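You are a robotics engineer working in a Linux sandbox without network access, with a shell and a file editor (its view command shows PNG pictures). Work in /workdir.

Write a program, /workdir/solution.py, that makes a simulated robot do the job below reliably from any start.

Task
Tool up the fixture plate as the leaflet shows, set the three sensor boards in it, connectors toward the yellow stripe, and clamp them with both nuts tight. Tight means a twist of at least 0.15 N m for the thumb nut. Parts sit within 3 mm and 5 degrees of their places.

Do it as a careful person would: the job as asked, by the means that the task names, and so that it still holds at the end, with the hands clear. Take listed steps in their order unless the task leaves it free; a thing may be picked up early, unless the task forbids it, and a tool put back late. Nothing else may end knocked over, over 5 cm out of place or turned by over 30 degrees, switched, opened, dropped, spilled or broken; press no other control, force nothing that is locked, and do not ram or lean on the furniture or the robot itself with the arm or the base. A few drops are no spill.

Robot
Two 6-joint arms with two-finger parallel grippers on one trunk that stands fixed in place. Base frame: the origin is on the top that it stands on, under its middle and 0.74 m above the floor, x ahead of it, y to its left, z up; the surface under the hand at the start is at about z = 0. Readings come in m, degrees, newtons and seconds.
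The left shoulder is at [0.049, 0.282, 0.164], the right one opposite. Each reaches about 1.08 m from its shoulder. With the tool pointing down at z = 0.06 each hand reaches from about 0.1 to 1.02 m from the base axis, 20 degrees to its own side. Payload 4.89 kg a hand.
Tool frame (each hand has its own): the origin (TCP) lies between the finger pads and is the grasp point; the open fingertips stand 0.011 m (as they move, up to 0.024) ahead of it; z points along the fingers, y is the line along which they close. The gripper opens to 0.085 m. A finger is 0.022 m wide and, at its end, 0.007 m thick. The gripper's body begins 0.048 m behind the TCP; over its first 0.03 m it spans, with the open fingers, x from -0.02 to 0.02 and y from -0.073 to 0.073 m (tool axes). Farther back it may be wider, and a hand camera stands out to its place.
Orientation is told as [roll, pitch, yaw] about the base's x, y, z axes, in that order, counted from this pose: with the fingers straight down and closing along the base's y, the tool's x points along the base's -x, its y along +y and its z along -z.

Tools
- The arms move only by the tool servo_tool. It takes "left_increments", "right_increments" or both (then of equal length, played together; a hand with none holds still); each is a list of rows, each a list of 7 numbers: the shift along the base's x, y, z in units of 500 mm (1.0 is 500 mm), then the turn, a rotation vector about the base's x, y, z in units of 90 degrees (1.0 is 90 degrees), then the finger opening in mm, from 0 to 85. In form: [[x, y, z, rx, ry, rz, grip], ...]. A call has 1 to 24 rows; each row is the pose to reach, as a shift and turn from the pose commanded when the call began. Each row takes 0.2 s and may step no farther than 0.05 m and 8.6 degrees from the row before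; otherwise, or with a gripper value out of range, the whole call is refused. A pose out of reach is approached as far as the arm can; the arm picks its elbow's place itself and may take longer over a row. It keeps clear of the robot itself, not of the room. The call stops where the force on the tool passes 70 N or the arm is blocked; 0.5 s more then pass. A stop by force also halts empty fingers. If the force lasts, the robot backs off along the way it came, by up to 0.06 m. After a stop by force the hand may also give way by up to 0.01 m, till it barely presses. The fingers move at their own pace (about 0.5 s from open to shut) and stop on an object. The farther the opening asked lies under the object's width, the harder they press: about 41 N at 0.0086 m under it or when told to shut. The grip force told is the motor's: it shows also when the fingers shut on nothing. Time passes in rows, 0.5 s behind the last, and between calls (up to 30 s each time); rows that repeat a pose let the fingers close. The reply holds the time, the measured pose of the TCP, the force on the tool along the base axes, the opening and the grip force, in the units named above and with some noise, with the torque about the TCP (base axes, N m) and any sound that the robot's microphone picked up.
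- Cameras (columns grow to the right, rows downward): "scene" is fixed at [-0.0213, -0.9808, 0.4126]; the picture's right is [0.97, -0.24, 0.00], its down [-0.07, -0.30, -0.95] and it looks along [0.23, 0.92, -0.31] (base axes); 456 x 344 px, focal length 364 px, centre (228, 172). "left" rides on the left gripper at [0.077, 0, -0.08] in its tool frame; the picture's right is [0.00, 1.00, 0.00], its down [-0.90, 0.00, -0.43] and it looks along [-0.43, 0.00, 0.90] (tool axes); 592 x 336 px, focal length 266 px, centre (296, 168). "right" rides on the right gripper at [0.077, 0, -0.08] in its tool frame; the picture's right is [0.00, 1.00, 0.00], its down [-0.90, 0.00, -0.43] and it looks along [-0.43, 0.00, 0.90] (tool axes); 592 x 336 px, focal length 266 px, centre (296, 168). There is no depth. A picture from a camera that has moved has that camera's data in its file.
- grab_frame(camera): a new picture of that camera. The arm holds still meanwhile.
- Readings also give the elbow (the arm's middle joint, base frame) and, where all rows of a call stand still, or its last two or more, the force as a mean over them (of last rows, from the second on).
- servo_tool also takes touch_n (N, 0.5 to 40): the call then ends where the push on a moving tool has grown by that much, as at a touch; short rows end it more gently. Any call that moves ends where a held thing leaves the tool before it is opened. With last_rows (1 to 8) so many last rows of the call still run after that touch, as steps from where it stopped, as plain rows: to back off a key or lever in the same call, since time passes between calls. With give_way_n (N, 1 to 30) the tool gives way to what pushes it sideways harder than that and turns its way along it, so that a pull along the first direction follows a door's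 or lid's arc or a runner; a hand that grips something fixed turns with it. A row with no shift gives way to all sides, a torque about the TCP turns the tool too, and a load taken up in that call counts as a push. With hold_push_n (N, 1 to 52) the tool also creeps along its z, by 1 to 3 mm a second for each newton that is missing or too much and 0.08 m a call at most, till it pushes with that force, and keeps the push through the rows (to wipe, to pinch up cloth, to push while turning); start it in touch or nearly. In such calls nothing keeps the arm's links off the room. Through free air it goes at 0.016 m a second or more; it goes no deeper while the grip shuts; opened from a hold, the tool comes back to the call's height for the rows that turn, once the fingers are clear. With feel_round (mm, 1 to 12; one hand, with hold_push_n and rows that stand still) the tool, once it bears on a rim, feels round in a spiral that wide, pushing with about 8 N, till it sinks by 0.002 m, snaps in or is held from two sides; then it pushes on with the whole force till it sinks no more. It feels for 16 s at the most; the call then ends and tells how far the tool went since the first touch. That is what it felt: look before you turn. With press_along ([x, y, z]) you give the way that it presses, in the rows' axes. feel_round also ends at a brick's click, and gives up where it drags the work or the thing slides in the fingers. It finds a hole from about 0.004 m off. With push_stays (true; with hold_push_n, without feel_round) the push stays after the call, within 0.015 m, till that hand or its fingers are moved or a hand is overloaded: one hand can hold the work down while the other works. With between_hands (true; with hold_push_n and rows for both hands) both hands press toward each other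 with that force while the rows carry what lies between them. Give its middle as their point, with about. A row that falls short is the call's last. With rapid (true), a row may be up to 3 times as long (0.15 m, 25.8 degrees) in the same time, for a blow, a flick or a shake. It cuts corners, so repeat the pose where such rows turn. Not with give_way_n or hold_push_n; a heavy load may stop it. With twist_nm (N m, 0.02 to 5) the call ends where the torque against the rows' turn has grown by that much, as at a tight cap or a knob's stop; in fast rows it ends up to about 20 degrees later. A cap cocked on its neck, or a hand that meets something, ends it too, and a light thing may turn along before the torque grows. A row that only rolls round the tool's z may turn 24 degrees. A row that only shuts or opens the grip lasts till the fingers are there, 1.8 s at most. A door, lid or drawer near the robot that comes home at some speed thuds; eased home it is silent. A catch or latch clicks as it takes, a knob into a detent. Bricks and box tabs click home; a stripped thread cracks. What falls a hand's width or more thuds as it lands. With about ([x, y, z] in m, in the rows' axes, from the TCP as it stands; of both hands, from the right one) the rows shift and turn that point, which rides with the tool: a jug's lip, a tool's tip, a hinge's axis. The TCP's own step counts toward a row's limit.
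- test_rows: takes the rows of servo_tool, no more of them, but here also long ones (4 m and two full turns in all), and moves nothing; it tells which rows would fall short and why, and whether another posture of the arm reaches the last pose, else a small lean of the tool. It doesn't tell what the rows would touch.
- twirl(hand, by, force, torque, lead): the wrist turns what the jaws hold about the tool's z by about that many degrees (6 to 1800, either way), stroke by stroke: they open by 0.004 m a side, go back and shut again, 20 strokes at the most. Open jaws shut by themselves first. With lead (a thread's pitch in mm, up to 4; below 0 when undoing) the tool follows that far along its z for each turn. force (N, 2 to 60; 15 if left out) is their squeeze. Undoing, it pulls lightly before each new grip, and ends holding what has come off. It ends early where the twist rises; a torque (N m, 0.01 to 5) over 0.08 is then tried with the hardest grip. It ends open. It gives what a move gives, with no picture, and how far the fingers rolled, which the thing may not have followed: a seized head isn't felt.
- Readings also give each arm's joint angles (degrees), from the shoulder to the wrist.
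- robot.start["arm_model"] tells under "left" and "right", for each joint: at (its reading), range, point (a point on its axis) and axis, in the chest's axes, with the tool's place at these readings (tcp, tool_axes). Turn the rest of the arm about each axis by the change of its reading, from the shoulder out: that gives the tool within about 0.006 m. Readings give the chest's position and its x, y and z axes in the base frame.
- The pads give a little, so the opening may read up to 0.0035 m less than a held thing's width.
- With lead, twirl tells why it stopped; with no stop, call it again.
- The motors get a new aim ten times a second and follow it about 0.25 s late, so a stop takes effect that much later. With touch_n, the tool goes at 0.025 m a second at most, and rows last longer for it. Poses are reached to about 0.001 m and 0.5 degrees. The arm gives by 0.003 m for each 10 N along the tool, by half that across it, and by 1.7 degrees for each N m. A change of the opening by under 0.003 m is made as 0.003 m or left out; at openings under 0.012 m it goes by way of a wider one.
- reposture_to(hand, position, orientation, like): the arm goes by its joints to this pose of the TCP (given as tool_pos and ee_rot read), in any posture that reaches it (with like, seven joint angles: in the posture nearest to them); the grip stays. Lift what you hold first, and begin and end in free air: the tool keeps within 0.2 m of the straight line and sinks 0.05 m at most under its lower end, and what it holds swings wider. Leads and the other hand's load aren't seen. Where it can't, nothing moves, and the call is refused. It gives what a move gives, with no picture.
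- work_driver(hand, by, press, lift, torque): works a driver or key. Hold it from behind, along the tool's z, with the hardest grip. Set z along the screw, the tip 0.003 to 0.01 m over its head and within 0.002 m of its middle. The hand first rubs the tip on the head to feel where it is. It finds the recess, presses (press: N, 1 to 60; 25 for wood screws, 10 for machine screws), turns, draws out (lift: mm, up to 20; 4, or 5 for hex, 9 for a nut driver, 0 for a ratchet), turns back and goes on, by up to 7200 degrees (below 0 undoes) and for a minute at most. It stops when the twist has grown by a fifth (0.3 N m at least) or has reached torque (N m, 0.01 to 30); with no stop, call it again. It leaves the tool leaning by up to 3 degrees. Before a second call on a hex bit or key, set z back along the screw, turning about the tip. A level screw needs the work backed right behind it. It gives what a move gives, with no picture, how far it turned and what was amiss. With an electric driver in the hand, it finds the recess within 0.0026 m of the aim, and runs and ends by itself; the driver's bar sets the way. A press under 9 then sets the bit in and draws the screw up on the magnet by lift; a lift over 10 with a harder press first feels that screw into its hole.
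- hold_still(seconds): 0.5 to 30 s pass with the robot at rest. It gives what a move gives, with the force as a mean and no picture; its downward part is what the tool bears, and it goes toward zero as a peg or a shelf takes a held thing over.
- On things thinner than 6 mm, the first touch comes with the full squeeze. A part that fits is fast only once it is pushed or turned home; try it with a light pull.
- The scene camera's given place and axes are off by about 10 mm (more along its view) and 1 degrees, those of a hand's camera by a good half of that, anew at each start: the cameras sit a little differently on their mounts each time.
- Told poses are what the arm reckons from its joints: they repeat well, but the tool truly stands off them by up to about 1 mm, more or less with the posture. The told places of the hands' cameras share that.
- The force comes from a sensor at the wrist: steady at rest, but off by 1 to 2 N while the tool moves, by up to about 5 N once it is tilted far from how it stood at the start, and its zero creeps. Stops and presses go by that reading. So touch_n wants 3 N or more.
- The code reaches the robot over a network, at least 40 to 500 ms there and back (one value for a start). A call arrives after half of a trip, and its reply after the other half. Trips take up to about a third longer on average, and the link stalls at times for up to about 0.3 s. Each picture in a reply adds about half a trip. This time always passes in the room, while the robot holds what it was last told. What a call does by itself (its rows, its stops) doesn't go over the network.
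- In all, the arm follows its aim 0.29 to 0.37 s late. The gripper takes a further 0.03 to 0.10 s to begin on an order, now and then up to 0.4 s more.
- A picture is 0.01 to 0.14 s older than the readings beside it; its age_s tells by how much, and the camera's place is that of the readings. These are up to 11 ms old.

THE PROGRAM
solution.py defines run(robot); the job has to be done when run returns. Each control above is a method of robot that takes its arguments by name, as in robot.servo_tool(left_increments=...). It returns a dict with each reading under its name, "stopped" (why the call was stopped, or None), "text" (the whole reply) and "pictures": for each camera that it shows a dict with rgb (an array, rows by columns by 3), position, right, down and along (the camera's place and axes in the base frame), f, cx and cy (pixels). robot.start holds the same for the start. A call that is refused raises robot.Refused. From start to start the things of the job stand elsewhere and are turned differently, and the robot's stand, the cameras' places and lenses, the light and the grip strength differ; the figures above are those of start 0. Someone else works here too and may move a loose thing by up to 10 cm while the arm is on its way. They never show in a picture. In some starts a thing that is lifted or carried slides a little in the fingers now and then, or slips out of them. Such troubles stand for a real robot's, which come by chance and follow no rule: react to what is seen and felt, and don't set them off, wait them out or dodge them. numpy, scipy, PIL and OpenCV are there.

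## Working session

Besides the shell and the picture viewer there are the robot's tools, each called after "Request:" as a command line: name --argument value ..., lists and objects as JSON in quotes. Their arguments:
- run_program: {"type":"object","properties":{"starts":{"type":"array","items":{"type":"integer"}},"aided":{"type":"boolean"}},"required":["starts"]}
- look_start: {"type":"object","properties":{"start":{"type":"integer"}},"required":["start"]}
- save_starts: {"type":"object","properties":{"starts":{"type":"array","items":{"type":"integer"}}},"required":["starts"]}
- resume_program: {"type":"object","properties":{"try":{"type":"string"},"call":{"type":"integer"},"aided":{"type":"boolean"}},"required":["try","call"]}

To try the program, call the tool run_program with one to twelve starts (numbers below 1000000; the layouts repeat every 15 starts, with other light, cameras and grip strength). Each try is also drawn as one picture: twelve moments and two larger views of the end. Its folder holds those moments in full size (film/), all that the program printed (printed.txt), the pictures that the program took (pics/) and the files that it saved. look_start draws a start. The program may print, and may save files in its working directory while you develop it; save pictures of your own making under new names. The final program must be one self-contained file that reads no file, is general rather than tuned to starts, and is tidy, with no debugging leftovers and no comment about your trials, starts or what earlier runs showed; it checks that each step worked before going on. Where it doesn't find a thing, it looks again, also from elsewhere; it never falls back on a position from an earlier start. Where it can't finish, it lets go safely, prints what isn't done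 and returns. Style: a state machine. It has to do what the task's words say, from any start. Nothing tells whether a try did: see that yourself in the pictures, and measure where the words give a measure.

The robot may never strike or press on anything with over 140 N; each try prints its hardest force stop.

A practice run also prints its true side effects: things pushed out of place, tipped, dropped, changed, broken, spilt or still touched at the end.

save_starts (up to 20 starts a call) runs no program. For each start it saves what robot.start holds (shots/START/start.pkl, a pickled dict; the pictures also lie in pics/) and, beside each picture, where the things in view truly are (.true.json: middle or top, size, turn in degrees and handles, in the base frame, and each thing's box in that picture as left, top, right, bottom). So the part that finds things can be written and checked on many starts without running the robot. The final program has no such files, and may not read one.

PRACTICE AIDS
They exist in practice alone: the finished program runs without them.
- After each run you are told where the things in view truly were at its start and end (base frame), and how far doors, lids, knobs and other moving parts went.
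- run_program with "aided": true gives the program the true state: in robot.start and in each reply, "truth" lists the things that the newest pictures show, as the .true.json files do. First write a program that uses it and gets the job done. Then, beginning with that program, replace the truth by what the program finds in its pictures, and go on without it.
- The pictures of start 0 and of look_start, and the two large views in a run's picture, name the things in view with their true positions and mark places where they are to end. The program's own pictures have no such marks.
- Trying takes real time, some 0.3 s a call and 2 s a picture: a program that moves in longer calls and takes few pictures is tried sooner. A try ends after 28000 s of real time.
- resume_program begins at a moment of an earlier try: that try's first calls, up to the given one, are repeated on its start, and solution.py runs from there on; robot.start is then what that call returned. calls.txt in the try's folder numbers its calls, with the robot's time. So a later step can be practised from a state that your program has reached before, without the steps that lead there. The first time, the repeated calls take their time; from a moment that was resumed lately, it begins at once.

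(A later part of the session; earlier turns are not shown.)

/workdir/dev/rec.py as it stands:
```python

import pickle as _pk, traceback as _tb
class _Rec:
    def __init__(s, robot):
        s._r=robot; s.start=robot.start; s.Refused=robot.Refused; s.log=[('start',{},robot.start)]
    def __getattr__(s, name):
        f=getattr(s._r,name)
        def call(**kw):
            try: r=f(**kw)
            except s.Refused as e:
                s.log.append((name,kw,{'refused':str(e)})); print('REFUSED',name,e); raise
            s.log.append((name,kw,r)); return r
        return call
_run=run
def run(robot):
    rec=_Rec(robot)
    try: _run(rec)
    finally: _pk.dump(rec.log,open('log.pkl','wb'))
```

Request:
run_program --starts '[40,41,42,43,44,45]'

```text
start 40: the program ran to its end; ended at 1717 s after 495 calls; force stops 0; side effects: none; picture: runs/033_start40/film.png
truly, at the start (base frame, m): support pin middle [0.46, -0.335, 0.012], turned 97.0 degrees; stop block middle [0.387, 0.302, 0.011], turned -99.0 degrees; stop block middle [0.174, 0.207, 0.011], turned -146.0 degrees; sensor board middle [0.285, 0.419, 0.026], turned 125.0 degrees; support pin middle [0.351, -0.155, 0.012], turned 104.0 degrees; stop block middle [0.398, 0.602, 0.011], turned 50.0 degrees; stop block middle [0.469, 0.172, 0.011], turned -87.0 degrees; sensor board middle [0.454, 0.469, 0.006], turned 176.0 degrees; support pin middle [0.357, -0.206, 0.012], turned -104.0 degrees; stop block middle [0.384, 0.437, 0.011], turned -129.0 degrees; stop block middle [0.566, 0.273, 0.011], turned -41.0 degrees; sensor board middle [0.19, 0.375, 0.006], turned 172.0 degrees; hold-down bar middle [0.435, -0.042, 0.008], turned 73.0 degrees; spacer sleeve middle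 [0.361, -0.386, 0.01], turned 14.0 degrees; spacer sleeve middle [0.332, -0.248, 0.01], turned 60.0 degrees; thumb nut middle [0.26, -0.133, 0.01], turned 170.0 degrees
truly, at the end (base frame, m): stop block middle [0.352, -0.022, 0.053], turned 90.0 degrees; stop block middle [0.352, 0.142, 0.053], turned 90.0 degrees; sensor board middle [0.306, -0.022, 0.062], turned -90.0 degrees; stop block middle [0.258, 0.142, 0.053], turned -90.0 degrees; stop block middle [0.258, 0.06, 0.053], turned -90.0 degrees; sensor board middle [0.304, 0.142, 0.062], turned -90.0 degrees; stop block middle [0.352, 0.06, 0.053], turned 90.0 degrees; stop block middle [0.258, -0.022, 0.053], turned -90.0 degrees; sensor board middle [0.306, 0.06, 0.062], turned -90.0 degrees; hold-down bar middle [0.305, 0.06, 0.066], turned -90.0 degrees; thumb nut middle [0.305, -0.077, 0.083], turned 137.0 degrees; thumb nut middle [0.305, 0.197, 0.083], turned -128.0 degrees
271 board (287.2 418.6 18.7|y-143.3 t17.8) right w11 o20 lean13 c32+3 -> ASIDE (380.0 310.0 0.0|y-150.0 t0.0)
281 A board is set down to be taken again.
306 examine board(379.7 309.6 -0.2|y-149.8 t0.0)
321 board (189.0 377.0 -0.8|y-98.1 t0.7) right w11 o20 lean14 c29+4 -> ASIDE (370.0 300.0 0.0|y-120.0 t0.0)
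328 A board is set down to be taken again.
353 examine board(370.7 299.2 -0.3|y-119.8 t0.0)
496 The job is done.

start 41: the program ran to its end; ended at 1274 s after 415 calls; force stops 0; side effects: none; picture: runs/033_start41/film.png
truly, at the start (base frame, m): stop block middle [0.491, -0.041, 0.011], turned 98.0 degrees; stop block middle [0.1, 0.183, 0.011], turned 67.0 degrees; sensor board middle [0.428, 0.007, 0.009], turned -134.0 degrees; stop block middle [0.485, 0.164, 0.011], turned -47.0 degrees; stop block middle [0.402, 0.2, 0.011], turned -179.0 degrees; sensor board middle [0.456, 0.345, 0.006], turned -139.0 degrees; stop block middle [0.2, 0.363, 0.011], turned 164.0 degrees; stop block middle [0.176, 0.019, 0.011], turned -148.0 degrees; sensor board middle [0.388, 0.134, 0.006], turned -66.0 degrees; hold-down bar middle [0.298, -0.365, 0.008], turned -3.0 degrees; spacer sleeve middle [0.429, -0.292, 0.01], turned -176.0 degrees; spacer sleeve middle [0.499, -0.528, 0.01], turned -98.0 degrees; thumb nut middle [0.534, -0.415, 0.01], turned 117.0 degrees; price list book middle [0.61, -0.56, 0.008], turned -84.0 degrees; leaflet middle [0.634, -0.14, 0.133], turned -92.0 degrees; black antistatic tote middle [0.61, 0.29, 0.028], turned -90.0 degrees
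truly, at the end (base frame, m): stop block middle [0.352, -0.222, 0.053], turned 90.0 degrees; stop block middle [0.352, -0.14, 0.053], turned 90.0 degrees; sensor board middle [0.305, -0.14, 0.062], turned -90.0 degrees; stop block middle [0.258, -0.14, 0.053], turned -90.0 degrees; stop block middle [0.352, -0.058, 0.053], turned 90.0 degrees; sensor board middle [0.305, -0.058, 0.062], turned -90.0 degrees; stop block middle [0.258, -0.222, 0.053], turned -90.0 degrees; stop block middle [0.258, -0.058, 0.053], turned -90.0 degrees; sensor board middle [0.304, -0.222, 0.062], turned -90.0 degrees; hold-down bar middle [0.305, -0.14, 0.066], turned 90.0 degrees; thumb nut middle [0.305, -0.277, 0.083], turned 97.0 degrees; thumb nut middle [0.305, -0.003, 0.083], turned 74.0 degrees
356 nut (141.9 -585.0 0.0|y0.0 t0.0) right w25 o35 lean29 c31+9 -> ASIDE (150.0 -100.0 0.0|y-90.0 t0.0)
365 A nut is set down to be taken again.
380 examine nut(150.4 -100.3 0.0|y179.8 t0.0)
416 The job is done.

start 42: the program ran to its end; ended at 1593 s after 544 calls; force stops 0; side effects: none; picture: runs/033_start42/film.png
truly, at the start (base frame, m): support pin middle [0.384, -0.154, 0.012], turned -98.0 degrees; stop block middle [0.444, 0.207, 0.011], turned -133.0 degrees; sensor board middle [0.298, 0.381, 0.006], turned 99.0 degrees; support pin middle [0.298, -0.574, 0.012], turned 168.0 degrees; stop block middle [0.411, -0.004, 0.011], turned -71.0 degrees; stop block middle [0.346, 0.128, 0.011], turned 147.0 degrees; support pin middle [0.31, -0.393, 0.012], turned -54.0 degrees; stop block middle [0.352, 0.231, 0.011], turned 49.0 degrees; stop block middle [0.439, 0.102, 0.011], turned -37.0 degrees; sensor board middle [0.427, 0.354, 0.006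], turned -9.0 degrees; hold-down bar middle [0.092, -0.287, 0.008], turned 163.0 degrees; spacer sleeve middle [0.431, -0.395, 0.01], turned -160.0 degrees; spacer sleeve middle [0.286, -0.471, 0.01], turned -94.0 degrees; thumb nut middle [0.303, -0.304, 0.01], turned 47.0 degrees; thumb nut middle [0.393, -0.231, 0.01], turned -161.0 degrees; leaflet middle [0.591, -0.059, 0.133], turned -90.0 degrees
truly, at the end (base frame, m): stop block middle [0.208, -0.172, 0.053], turned -90.0 degrees; stop block middle [0.302, -0.008, 0.053], turned 90.0 degrees; sensor board middle [0.256, -0.172, 0.062], turned -90.0 degrees; stop block middle [0.208, -0.09, 0.053], turned -90.0 degrees; stop block middle [0.302, -0.172, 0.053], turned 90.0 degrees; sensor board middle [0.254, -0.09, 0.062], turned -90.0 degrees; stop block middle [0.302, -0.09, 0.053], turned 90.0 degrees; stop block middle [0.208, -0.008, 0.053], turned -90.0 degrees; sensor board middle [0.254, -0.008, 0.062], turned -90.0 degrees; hold-down bar middle [0.255, -0.091, 0.066], turned -90.0 degrees; thumb nut middle [0.255, 0.047, 0.083], turned 21.0 degrees; thumb nut middle [0.255, -0.227, 0.083], turned 154.0 degrees
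91 A pin does not show under the hand.
124 examine pin(261.2 -327.3 7.0|y123.3 t90.0)
157 pin (261.2 -327.3 7.0|y123.3 t90.0) right w14 o24 lean59 c62+7 -> ASIDE (370.0 -300.0 0.0|y60.0 t0.0)
166 A pin is set down to be taken again.
186 examine pin(370.0 -300.6 -0.0|y142.0 t0.0)
319 board (426.8 353.3 0.5|y81.0 t1.0) right w11 o20 lean1 c16+2 -> ASIDE (360.0 280.0 0.0|y75.0 t0.0)
327 A board is set down to be taken again.
349 examine board(359.9 280.1 -0.2|y74.9 t0.0)
381 sleeve (286.3 -470.5 0.1|y0.0 t0.0) left w18 o27 lean15 c28+4 -> ASIDE (380.0 -310.0 -0.5|y90.0 t0.0)
396 A sleeve is set down to be taken again.
419 examine sleeve(380.0 -310.3 -0.4|y169.5 t0.0)
443 bar (91.2 -286.9 0.0|y73.0 t0.0) left w22 o32 lean14 c108+12 -> ASIDE (390.0 90.0 0.0|y-165.0 t0.0)
453 A bar is set down to be taken again.
473 examine bar(389.6 90.2 -0.1|y14.9 t0.0)
545 The job is done.

start 43: the program ran to its end; ended at 1223 s after 409 calls; force stops 0; side effects: none; picture: runs/033_start43/film.png
truly, at the start (base frame, m): support pin middle [0.416, -0.517, 0.012], turned -122.0 degrees; stop block middle [0.426, -0.088, 0.011], turned 38.0 degrees; stop block middle [0.367, 0.359, 0.011], turned -119.0 degrees; sensor board middle [0.398, 0.172, 0.006], turned 123.0 degrees; support pin middle [0.422, -0.23, 0.012], turned -40.0 degrees; stop block middle [0.434, 0.052, 0.011], turned 90.0 degrees; stop block middle [0.462, 0.281, 0.011], turned 105.0 degrees; sensor board middle [0.262, 0.401, 0.006], turned 36.0 degrees; support pin middle [0.179, -0.191, 0.012], turned 37.0 degrees; stop block middle [0.416, 0.452, 0.011], turned 124.0 degrees; sensor board middle [0.282, 0.206, 0.024], turned 102.0 degrees; hold-down bar middle [0.362, -0.324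, 0.008], turned 2.0 degrees; spacer sleeve middle [0.382, -0.441, 0.01], turned 124.0 degrees; spacer sleeve middle [0.349, -0.484, 0.01], turned 148.0 degrees; thumb nut middle [0.496, -0.178, 0.01], turned -78.0 degrees; thumb nut middle [0.314, -0.387, 0.01], turned -140.0 degrees
truly, at the end (base frame, m): stop block middle [0.258, -0.008, 0.053], turned -90.0 degrees; stop block middle [0.258, -0.172, 0.053], turned -90.0 degrees; sensor board middle [0.305, -0.172, 0.062], turned -90.0 degrees; stop block middle [0.352, -0.09, 0.053], turned 90.0 degrees; stop block middle [0.352, -0.172, 0.053], turned 90.0 degrees; sensor board middle [0.305, -0.008, 0.062], turned -90.0 degrees; stop block middle [0.352, -0.008, 0.053], turned 90.0 degrees; stop block middle [0.258, -0.09, 0.053], turned -90.0 degrees; sensor board middle [0.305, -0.091, 0.062], turned -90.0 degrees; hold-down bar middle [0.305, -0.089, 0.066], turned 90.0 degrees; spacer sleeve middle [0.305, -0.227, 0.052], turned 169.0 degrees; thumb nut middle [0.305, -0.227, 0.083], turned -111.0 degrees; thumb nut middle [0.305, 0.047, 0.083], turned -158.0 degrees
410 The job is done.

start 44: the program ran to its end; ended at 1454 s after 485 calls; force stops 0; side effects: none; picture: runs/033_start44/film.png
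truly, at the start (base frame, m): support pin middle [0.458, -0.058, 0.012], turned -95.0 degrees; stop block middle [0.48, -0.198, 0.011], turned -80.0 degrees; stop block middle [0.459, 0.009, 0.011], turned 58.0 degrees; support pin middle [0.316, -0.39, 0.012], turned -31.0 degrees; stop block middle [0.459, 0.153, 0.011], turned 117.0 degrees; sensor board middle [0.441, 0.075, 0.006], turned -143.0 degrees; support pin middle [0.362, -0.421, 0.012], turned -125.0 degrees; stop block middle [0.484, 0.262, 0.011], turned -133.0 degrees; hold-down bar middle [0.343, -0.325, 0.008], turned 7.0 degrees; spacer sleeve middle [0.081, -0.541, 0.01], turned 25.0 degrees; spacer sleeve middle [0.428, -0.402, 0.01], turned -118.0 degrees; thumb nut middle [0.361, -0.47, 0.01], turned 64.0 degrees; thumb nut middle [0.177, -0.392, 0.01], turned -142.0 degrees; black antistatic tote middle [0.61, 0.29, 0.028], turned -90.0 degrees; leaflet middle [0.639, -0.078, 0.133], turned -89.0 degrees; price list book middle [0.61, -0.56, 0.008], turned -84.0 degrees
truly, at the end (base frame, m): stop block middle [0.258, -0.222, 0.053], turned -90.0 degrees; stop block middle [0.352, -0.058, 0.053], turned 90.0 degrees; sensor board middle [0.305, -0.14, 0.062], turned -90.0 degrees; stop block middle [0.352, -0.222, 0.053], turned 90.0 degrees; stop block middle [0.352, -0.14, 0.053], turned 90.0 degrees; sensor board middle [0.304, -0.059, 0.062], turned -90.0 degrees; stop block middle [0.258, -0.058, 0.053], turned -90.0 degrees; stop block middle [0.258, -0.14, 0.053], turned -90.0 degrees; sensor board middle [0.304, -0.222, 0.062], turned -90.0 degrees; hold-down bar middle [0.306, -0.14, 0.066], turned -90.0 degrees; thumb nut middle [0.305, -0.277, 0.083], turned 84.0 degrees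; thumb nut middle [0.305, -0.003, 0.083], turned -149.0 degrees
282 sleeve (81.2 -540.9 0.0|y-0.0 t0.0) right w18 o27 lean45 c69+9 -> ASIDE (150.0 -100.0 -0.5|y90.0 t0.0)
293 A sleeve is set down to be taken again.
308 examine sleeve(150.0 -100.1 -0.4|y-133.5 t0.0)
331 bar (342.8 -325.2 -0.1|y96.6 t0.0) right w22 o30 lean15 c100+6 -> ASIDE (160.0 -100.0 0.0|y180.0 t0.0)
339 A bar is set down to be taken again.
356 examine bar(159.7 -98.8 0.0|y0.0 t0.0)
393 nut (176.8 -392.0 -0.0|y0.0 t0.0) left w25 o35 lean30 c41+8 -> ASIDE (170.0 40.0 0.0|y45.0 t0.0)
402 A nut does not show under the hand.
443 examine nut(242.0 -346.5 -0.1|y-44.2 t0.0)
486 The job is done.

start 45: the program ran to its end; ended at 1719 s after 597 calls; force stops 0; side effects: none; picture: runs/033_start45/film.png
truly, at the start (base frame, m): stop block middle [0.369, 0.203, 0.011], turned 153.0 degrees; sensor board middle [0.287, 0.456, 0.006], turned -47.0 degrees; support pin middle [0.37, -0.32, 0.012], turned 98.0 degrees; stop block middle [0.54, 0.203, 0.011], turned 36.0 degrees; stop block middle [0.452, 0.247, 0.011], turned 107.0 degrees; sensor board middle [0.178, 0.077, 0.006], turned -159.0 degrees; support pin middle [0.441, -0.493, 0.012], turned 16.0 degrees; stop block middle [0.356, 0.31, 0.011], turned 25.0 degrees; stop block middle [0.46, 0.388, 0.011], turned -97.0 degrees; sensor board middle [0.479, 0.054, 0.006], turned -30.0 degrees; hold-down bar middle [0.369, -0.235, 0.008], turned 3.0 degrees; spacer sleeve middle [0.431, -0.393, 0.01], turned 115.0 degrees; spacer sleeve middle [0.45, -0.156, 0.01], turned 66.0 degrees; thumb nut middle [0.347, -0.382, 0.01], turned -109.0 degrees; thumb nut middle [0.408, -0.064, 0.01], turned 159.0 degrees; black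 antistatic tote middle [0.61, 0.39, 0.028], turned -90.0 degrees
truly, at the end (base frame, m): stop block middle [0.352, 0.042, 0.053], turned 90.0 degrees; stop block middle [0.258, -0.122, 0.053], turned -90.0 degrees; sensor board middle [0.305, 0.042, 0.062], turned -90.0 degrees; stop block middle [0.352, -0.04, 0.053], turned 90.0 degrees; stop block middle [0.352, -0.122, 0.053], turned 90.0 degrees; sensor board middle [0.305, -0.04, 0.062], turned -90.0 degrees; stop block middle [0.258, -0.04, 0.053], turned -90.0 degrees; stop block middle [0.258, 0.042, 0.053], turned -90.0 degrees; sensor board middle [0.305, -0.122, 0.062], turned -90.0 degrees; hold-down bar middle [0.305, -0.04, 0.066], turned 90.0 degrees; spacer sleeve middle [0.305, -0.177, 0.052], turned 65.0 degrees; thumb nut middle [0.305, -0.177, 0.083], turned -146.0 degrees; thumb nut middle [0.305, 0.097, 0.083], turned 135.0 degrees
92 A pin does not show under the hand.
121 examine pin(286.0 -374.6 7.0|y-145.9 t90.0)
140 pin (60.9 -295.0 -0.0|y-0.0 t0.0) right w14 o24 lean59 c43+6 -> ASIDE (370.0 -300.0 0.0|y-15.0 t0.0)
148 A pin is set down to be taken again.
168 examine pin(371.1 -300.5 -0.1|y36.6 t0.0)
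181 pin (286.0 -374.6 7.0|y-145.9 t90.0) right w14 o20 lean44 c94+12 -> ASIDE (440.0 130.0 0.0|y-75.0 t0.0)
189 A pin is set down to be taken again.
209 examine pin(440.6 130.9 0.0|y33.8 t0.0)
324 board (479.2 53.4 0.0|y59.8 t2.0) right w11 o20 lean2 c16+2 -> ASIDE (460.0 170.0 0.0|y75.0 t0.0)
331 A board is set down to be taken again.
348 examine board(459.5 170.4 -0.1|y74.8 t0.1)
363 board (176.9 78.6 -2.0|y-68.8 t0.2) right w11 o20 lean0 c19+3 -> ASIDE (140.0 100.0 0.0|y-90.0 t0.0)
372 A board is set down to be taken again.
393 examine board(139.6 100.2 -0.1|y-89.8 t0.0)
407 board (287.0 455.2 1.9|y42.6 t0.6) right w11 o20 lean30 c38+3 -> ASIDE (400.0 300.0 0.0|y30.0 t0.0)
414 A board is set down to be taken again.
438 examine board(400.4 299.8 -0.1|y29.9 t0.0)
534 nut (408.0 -64.5 0.0|y-0.0 t0.0) left w25 o35 lean0 c29+3 -> ASIDE (430.0 -230.0 0.0|y-15.0 t0.0)
543 A nut is set down to be taken again.
561 examine nut(429.7 -230.4 -0.2|y-86.5 t0.0)
598 The job is done.
```

```bash
cd /workdir; ls; ls src dev; wc -l src/*; cat dev/build.sh
```

```text
__pycache__
data
dev
pics
runs
shots
solution.py
src
start0
dev:
a.png
a.py
at.py
b.png
ba0.py
ba1.py
build.sh
close.png
env.py
exp_drop.py
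geo.py
hooks.py
inj_aim.py
lib0.py
lint.py
loc.py
loc2.py
m0.png
m1.png
m2.png
mk_samples.py
mock.py
mont.py
mont2.py
only.py
ortho.py
p.py
rec.py
rerun.py
show.py
sub.py
t1.py
t2.py
t3.py
t4.py
t5.py
times.py
tk.py
tr.py
wide.png
x1.py
x2.py
x3.py
x4.py
x5.py
x6.py
xc.py

src:
a_head.py
b_kin.py
c_shapes.py
d_view.py
e_arm.py
f_terrain.py
g_route.py
h_find.py
i_world.py
j_plan.py
k_locate.py
l_see.py
z_main.py
   110 src/a_head.py
    96 src/b_kin.py
   297 src/c_shapes.py
   281 src/d_view.py
   105 src/e_arm.py
   125 src/f_terrain.py
   127 src/g_route.py
   136 src/h_find.py
   213 src/i_world.py
   179 src/j_plan.py
   163 src/k_locate.py
    83 src/l_see.py
   461 src/z_main.py
  2376 total
#!/bin/bash
# build.sh [extra dev files...] | build.sh final
cd /workdir
if [ "$1" = final ]; then cat src/[a-z]_*.py > solution.py
else cat src/[a-z]_*.py dev/hooks.py "$@" dev/rec.py > solution.py; fi
python3 -m py_compile solution.py && wc -l solution.py; python3 -m pyflakes solution.py 2>/dev/null | head
```

```bash
cd /workdir; cat src/a_head.py src/b_kin.py src/e_arm.py
```

```text
"""Tools up the fixture plate as the leaflet shows and clamps three sensor boards in it.

Lengths are in metres and angles in degrees unless a name says otherwise. A pose is a
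4 x 4 matrix. Parts have their origin in the middle of their underside.
"""
import collections
import functools
import heapq
import itertools
import math

import cv2
import numpy as np
from scipy.spatial.transform import Rotation

MM = 0.001
UP = np.array([0.0, 0.0, 1.0])


# --------------------------------------------------------------------------------------
# Poses
# --------------------------------------------------------------------------------------

def pose(position=(0.0, 0.0, 0.0), rotation=None):
    result = np.eye(4)
    result[:3, 3] = position
    if rotation is not None:
        result[:3, :3] = rotation
    return result


def turn(axis, degrees):
    """A turn about 'x', 'y' or 'z' as a pose."""
    i, j = {"x": (1, 2), "y": (2, 0), "z": (0, 1)}[axis]
    c, s = math.cos(math.radians(degrees)), math.sin(math.radians(degrees))
    result = np.eye(4)
    result[i, i], result[i, j], result[j, i], result[j, j] = c, -s, s, c
    return result


def flat(x, y, z=0.0, yaw=0.0):
    return pose((x, y, z)) @ turn("z", yaw)


def raised(frame, height):
    return pose((0.0, 0.0, height)) @ frame


def backed(tool, length):
    """A pose of the tool drawn back along its fingers."""
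    return tool @ pose((0.0, 0.0, -length))


def inverse(frame):
    return pose(-frame[:3, :3].T @ frame[:3, 3], frame[:3, :3].T)


def apply(frame, points):
    return np.asarray(points) @ frame[:3, :3].T + frame[:3, 3]


def nudged(frame, step):
    """The pose shifted by step[:3] and turned about its origin by step[3:] (radians)."""
    return pose(frame[:3, 3] + step[:3], cv2.Rodrigues(np.asarray(step[3:], float))[0] @ frame[:3, :3])


def difference(frame, start):
    """The step that nudges start onto frame."""
    spin = Rotation.from_matrix(frame[:3, :3] @ start[:3, :3].T).as_rotvec()
    return np.concatenate([frame[:3, 3] - start[:3, 3], spin])


def distance(a, b):
    return float(np.linalg.norm(a[:3, 3] - b[:3, 3]))


def angle_between(a, b):
    return math.degrees(np.linalg.norm(difference(a, b)[3:]))


def yaw_of(frame):
    return math.degrees(math.atan2(frame[1, 0] - frame[0, 1], frame[0, 0] + frame[1, 1]))


def tilt_of(frame):
    return math.degrees(math.acos(np.clip(frame[2, 2], -1.0, 1.0)))


def wrap(degrees, period=360.0):
    return (degrees + period / 2) % period - period / 2


def unit(vectors):
    vectors = np.asarray(vectors, float)
    return vectors / np.maximum(np.linalg.norm(vectors, axis=-1, keepdims=True), 1e-12)


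def spread(shift, lean, spin=None):
    """Standard deviations of a pose: shift (one or three values), lean and spin (degrees)."""
    angles = np.radians([lean, lean, lean if spin is None else spin])
    return np.concatenate([np.broadcast_to(shift, 3), angles])


DOWN = turn("y", 180.0)


def hand_pose(position, yaw=0.0, pitch=0.0, roll=0.0):
    """The tool pointing down; a positive pitch swings its camera up and over it."""
    return pose(position) @ turn("z", yaw) @ turn("y", pitch) @ turn("x", roll) @ DOWN


# --------------------------------------------------------------------------------------
# The arms: joints and bulk
# --------------------------------------------------------------------------------------

class Kinematics:
    """One arm with its elbow up. The left arm is worked out as the mirror of a right one."""

    def __init__(self, start, side):
        model = start["arm_model"][side]
        self.mirror = np.diag([1.0, -1.0 if side == "left" else 1.0, 1.0, 1.0])
        chest = np.array(start["chest position"])
        points = (np.array(model["point"]) + chest) @ self.mirror[:3, :3]
        axes = np.array(model["axis"]) @ self.mirror[:3, :3]
        tcp = (np.array(model["tcp"]) + chest) @ self.mirror[:3, :3]
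        across = axes[1]
        self.base = points[0]
        self.upper = np.linalg.norm(np.cross(points[3] - points[1], across))
        self.fore = np.linalg.norm(np.cross(points[4] - points[3], across))
        self.offset = abs((points[5] - points[0]) @ across)
        self.wrist = abs((points[6] - points[5]) @ axes[5])
        self.hand = abs((tcp - points[5]) @ axes[6])
        self.limits = np.delete(np.array(model["range"]), 2, axis=0)

    def joints(self, tool):
        """The six joint angles for a pose of the tool, or None where it is out of reach."""
        tool = self.mirror @ tool @ self.mirror
        x, z = tool[:3, 0], tool[:3, 2]
        centre = tool[:3, 3] - self.hand * z - self.base
        radius = math.hypot(centre[0], centre[1])
        if radius < self.offset + 0.012:
            return None
        swing = math.atan2(centre[1], centre[0]) - math.asin(self.offset / radius)
        ahead = np.array([math.cos(swing), math.sin(swing), 0.0])
        across = np.array([-ahead[1], ahead[0], 0.0])
        if abs(z @ across) > 0.95:
            return None
        link = unit(np.cross(z, across))
        out, up = (centre - self.wrist * link) @ ahead, (centre - self.wrist * link)[2]
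        bend = (out ** 2 + up ** 2 - self.upper ** 2 - self.fore ** 2) / (2 * self.upper * self.fore)
        if abs(bend) > 0.985:
            return None
        elbow = math.acos(bend)
        lift = math.atan2(out, up) - math.atan2(self.fore * math.sin(elbow), self.upper + self.fore * bend)
        nod = lift + elbow - math.atan2(-link[2], link @ ahead)
        roll = math.atan2(-x @ np.cross(z, link), -x @ link)
        angles = np.degrees([swing, lift, elbow, nod, math.pi / 2 - math.asin(z @ across), roll])
        inside = (angles > self.limits[:, 0] + 2.0) & (angles < self.limits[:, 1] - 2.0)
        return angles if inside.all() else None

    def frames(self, angles):
        """For rows of joint angles: the arm's own directions, its joints' places, the tool poses."""
        q = np.radians(np.atleast_2d(angles))
        sin, cos = (lambda a: np.sin(a)[:, None]), (lambda a: np.cos(a)[:, None])
        ahead = np.stack([np.cos(q[:, 0]), np.sin(q[:, 0]), 0 * q[:, 0]], axis=1)
        across = np.cross(UP, ahead)
        elbow = self.base + self.upper * (ahead * sin(q[:, 1]) + UP * cos(q[:, 1]))
        wrist = elbow + self.fore * (ahead * sin(q[:, 1] + q[:, 2]) + UP * cos(q[:, 1] + q[:, 2]))
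        nod = q[:, 1] + q[:, 2] - q[:, 3]
        link = ahead * cos(nod) - UP * sin(nod)
        z = -np.cross(link, across) * sin(q[:, 4]) + across * cos(q[:, 4])
        x = -link * cos(q[:, 5]) - np.cross(z, link) * sin(q[:, 5])
        centre = wrist + self.offset * across + self.wrist * link
        tools = np.tile(np.eye(4), (len(q), 1, 1))
        tools[:, :3] = np.stack([x, np.cross(z, x), z, centre + self.hand * z], axis=2)
        return across, link, elbow, wrist, centre, self.mirror @ tools @ self.mirror

    def tools(self, angles):
        return self.frames(angles)[-1]

    def balls(self, angles):
        """Balls that fill the links: centres (rows, balls, 3), radii, and each ball's link.

        Links: 0 foot, 1 shoulder, 2 upper arm, 3 forearm, 4 wrist, 5 flange, 6 gripper, 7 camera.
        """
        across, link, elbow, wrist, centre, tools = self.frames(angles)
        base = np.broadcast_to(self.base, across.shape)
        x, y, z, tcp = np.moveaxis(self.mirror[:3, :3] @ tools[:, :3], 2, 0)
        side = self.offset * across
        rods = [(0, base - 0.10 * UP, base + 0.02 * UP, 0.060, 5),
                (1, base + 0.038 * across, base + 0.158 * across, 0.060, 5),
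                (2, base + 0.138 * across, elbow + 0.138 * across, 0.050, 14),
                (3, elbow + 0.027 * across, elbow + 0.147 * across, 0.056, 4),
                (3, elbow + 0.007 * across, wrist + 0.007 * across, 0.040, 14),
                (4, wrist - 0.013 * across, wrist + side, 0.041, 6),
                (4, wrist + side - 0.01 * link, centre, 0.041, 5),
                (5, centre - 0.02 * z, centre + 0.10 * z, 0.041, 6),
                (6, tcp - 0.12 * z, tcp - 0.08 * z, 0.045, 2),
                (6, tcp - 0.06 * z - 0.045 * y, tcp - 0.06 * z + 0.045 * y, 0.028, 2),
                (6, tcp - 0.01 * z - 0.045 * y, tcp - 0.01 * z + 0.045 * y, 0.018, 2),
                (7, tcp - 0.095 * z + 0.07 * x, tcp, 0.030, 1)]
        centres = [a + (b - a) * t for _, a, b, _, n in rods for t in np.linspace(0, 1, n)]
        radii = np.array([rod[3] for rod in rods for _ in range(rod[4])])
        links = np.array([rod[0] for rod in rods for _ in range(rod[4])])
        return np.stack(centres, axis=1) @ self.mirror[:3, :3], radii, links



# --------------------------------------------------------------------------------------
# Moving a hand
# --------------------------------------------------------------------------------------

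def straight(start, target, stride, twist=7.5):
    """Poses from start (left out) to target, at most stride and twist apart."""
    step = difference(target, start)
    count = max(1, math.ceil(np.linalg.norm(step[:3]) / stride), math.ceil(angle_between(target, start) / twist))
    return [nudged(start, step * (k + 1) / count) for k in range(count)]


class Arm:
    """One arm: its latest readings, and the pose that it was last told to hold (its aim)."""

    ROWS = 20

    def __init__(self, robot, side):
        self.robot, self.side = robot, side
        self.sign = 1.0 if side == "left" else -1.0
        self.kinematics = Kinematics(robot.start, side)
        self.note(robot.start)
        self.opening = min(self.gap, 0.085)
        picture = robot.start["pictures"][side]
        axes = Rotation.from_matrix(np.column_stack([picture[k] for k in ("right", "down", "along")]))
        self.mount = inverse(self.tool) @ pose(picture["position"], axes.as_matrix())
        self.table_colour = np.median(np.reshape(picture["rgb"], (-1, 3)), axis=0).astype(np.float32) + 1.0
        self.rest = hand_pose((-0.28, 0.68 * self.sign, 0.42), 140 * self.sign)
        self.other, self.plate = None, None

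    def note(self, reply):
        """Takes the readings from a reply; the aim is then taken to be the measured pose."""
        def reading(name):
            return np.array(reply[f"{self.side}_{name}"], float)

        lean = Rotation.from_euler("xyz", reading("ee_rot"), degrees=True).as_matrix()
        self.tool = pose(reading("tool_pos"), lean) @ DOWN
        self.angles = np.delete(reading("joint angles"), 2)
        self.force, self.torque = reading("ft_force"), reading("ft_torque")
        self.gap, self.squeeze = float(reading("finger_gap")), float(reading("grasp_force"))
        self.stopped = reply.get("stopped") or next((key for key in reply if "out of reach" in key), None)
        self.aim, self.doubt = self.tool, 1.0
        return reply

    def rows(self, targets):
        steps = np.array([difference(target, self.aim) for target in targets])
        for before, step in zip(steps, steps[1:]):
            other_way = step[3:] - 2 * math.pi * unit(step[3:])
            if np.linalg.norm(other_way - before[3:]) < np.linalg.norm(step[3:] - before[3:]):
                step[3:] = other_way
        steps *= [2.0] * 3 + [2 / math.pi] * 3
        return {f"{self.side}_increments": [step.tolist() + [self.opening / MM] for step in steps]}

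    def reaches(self, targets):
        """Whether the robot says that it can pass through the poses."""
        some = np.unique(np.linspace(0, len(targets) - 1, 24).round().astype(int))
        try:
            reply = self.robot.test_rows(**self.rows([targets[k] for k in some]))
        except self.robot.Refused:
            return False
        return not any("fall short" in key for key in reply)

    def follow(self, targets, **options):
        """Goes through poses that lie a row apart; returns False if a call was stopped."""
        for first in range(0, len(targets), self.ROWS):
            batch, start, doubt = targets[first:first + self.ROWS], self.aim, self.doubt
            self.note(self.robot.servo_tool(**self.rows(batch), **options))
            if self.stopped and "touch_n" in options:
                way = difference(batch[-1], start)
                share = difference(self.tool, start)[:3] @ way[:3] / max(way[:3] @ way[:3], 1e-12)
                self.aim = nudged(start, share * way)
            elif not self.stopped and "hold_push_n" not in options:
                free = not options and distance(batch[-1], start) > 5 * MM
                gain = doubt / (doubt + 1.0) if free else 0.0
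                self.aim = nudged(batch[-1], gain * difference(self.tool, batch[-1]))
                self.doubt = doubt * (1.0 - gain) + 0.01
            elif not self.stopped:
                self.doubt = 20.0
            if self.stopped:
                return False
        return True

    def move(self, target, stride=0.03, **options):
        return self.follow(straight(self.aim, target, stride), **options)

    def grip(self, opening):
        self.opening = float(np.clip(opening, 0.0, 0.085))
        return self.follow([self.aim])

    def bulk(self, at_rest=False):
        centres, radii, links = self.kinematics.balls(self.kinematics.joints(self.rest) if at_rest else self.angles)
        return centres[0], radii, links

    def look(self):
        picture = self.robot.grab_frame(camera=self.side)["pictures"][self.side]
        centres, radii, links = self.bulk()
        far_centres, far_radii, _ = self.other.bulk()
        bulk = np.vstack([centres[links < 4], far_centres]), np.concatenate([radii[links < 4], far_radii])
        return View(picture, self, self.tool, self.gap, bulk)

    def viewing(self, point, reach, yaw, pitch, row=0.12):
        """The tool pose that has a point at that reach from the camera, above the picture's middle."""
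        tool = hand_pose((0, 0, 0), yaw, pitch)
        return pose(np.asarray(point) - apply(tool @ self.mount, reach * unit([0.0, -row, 1.0]))) @ tool
```

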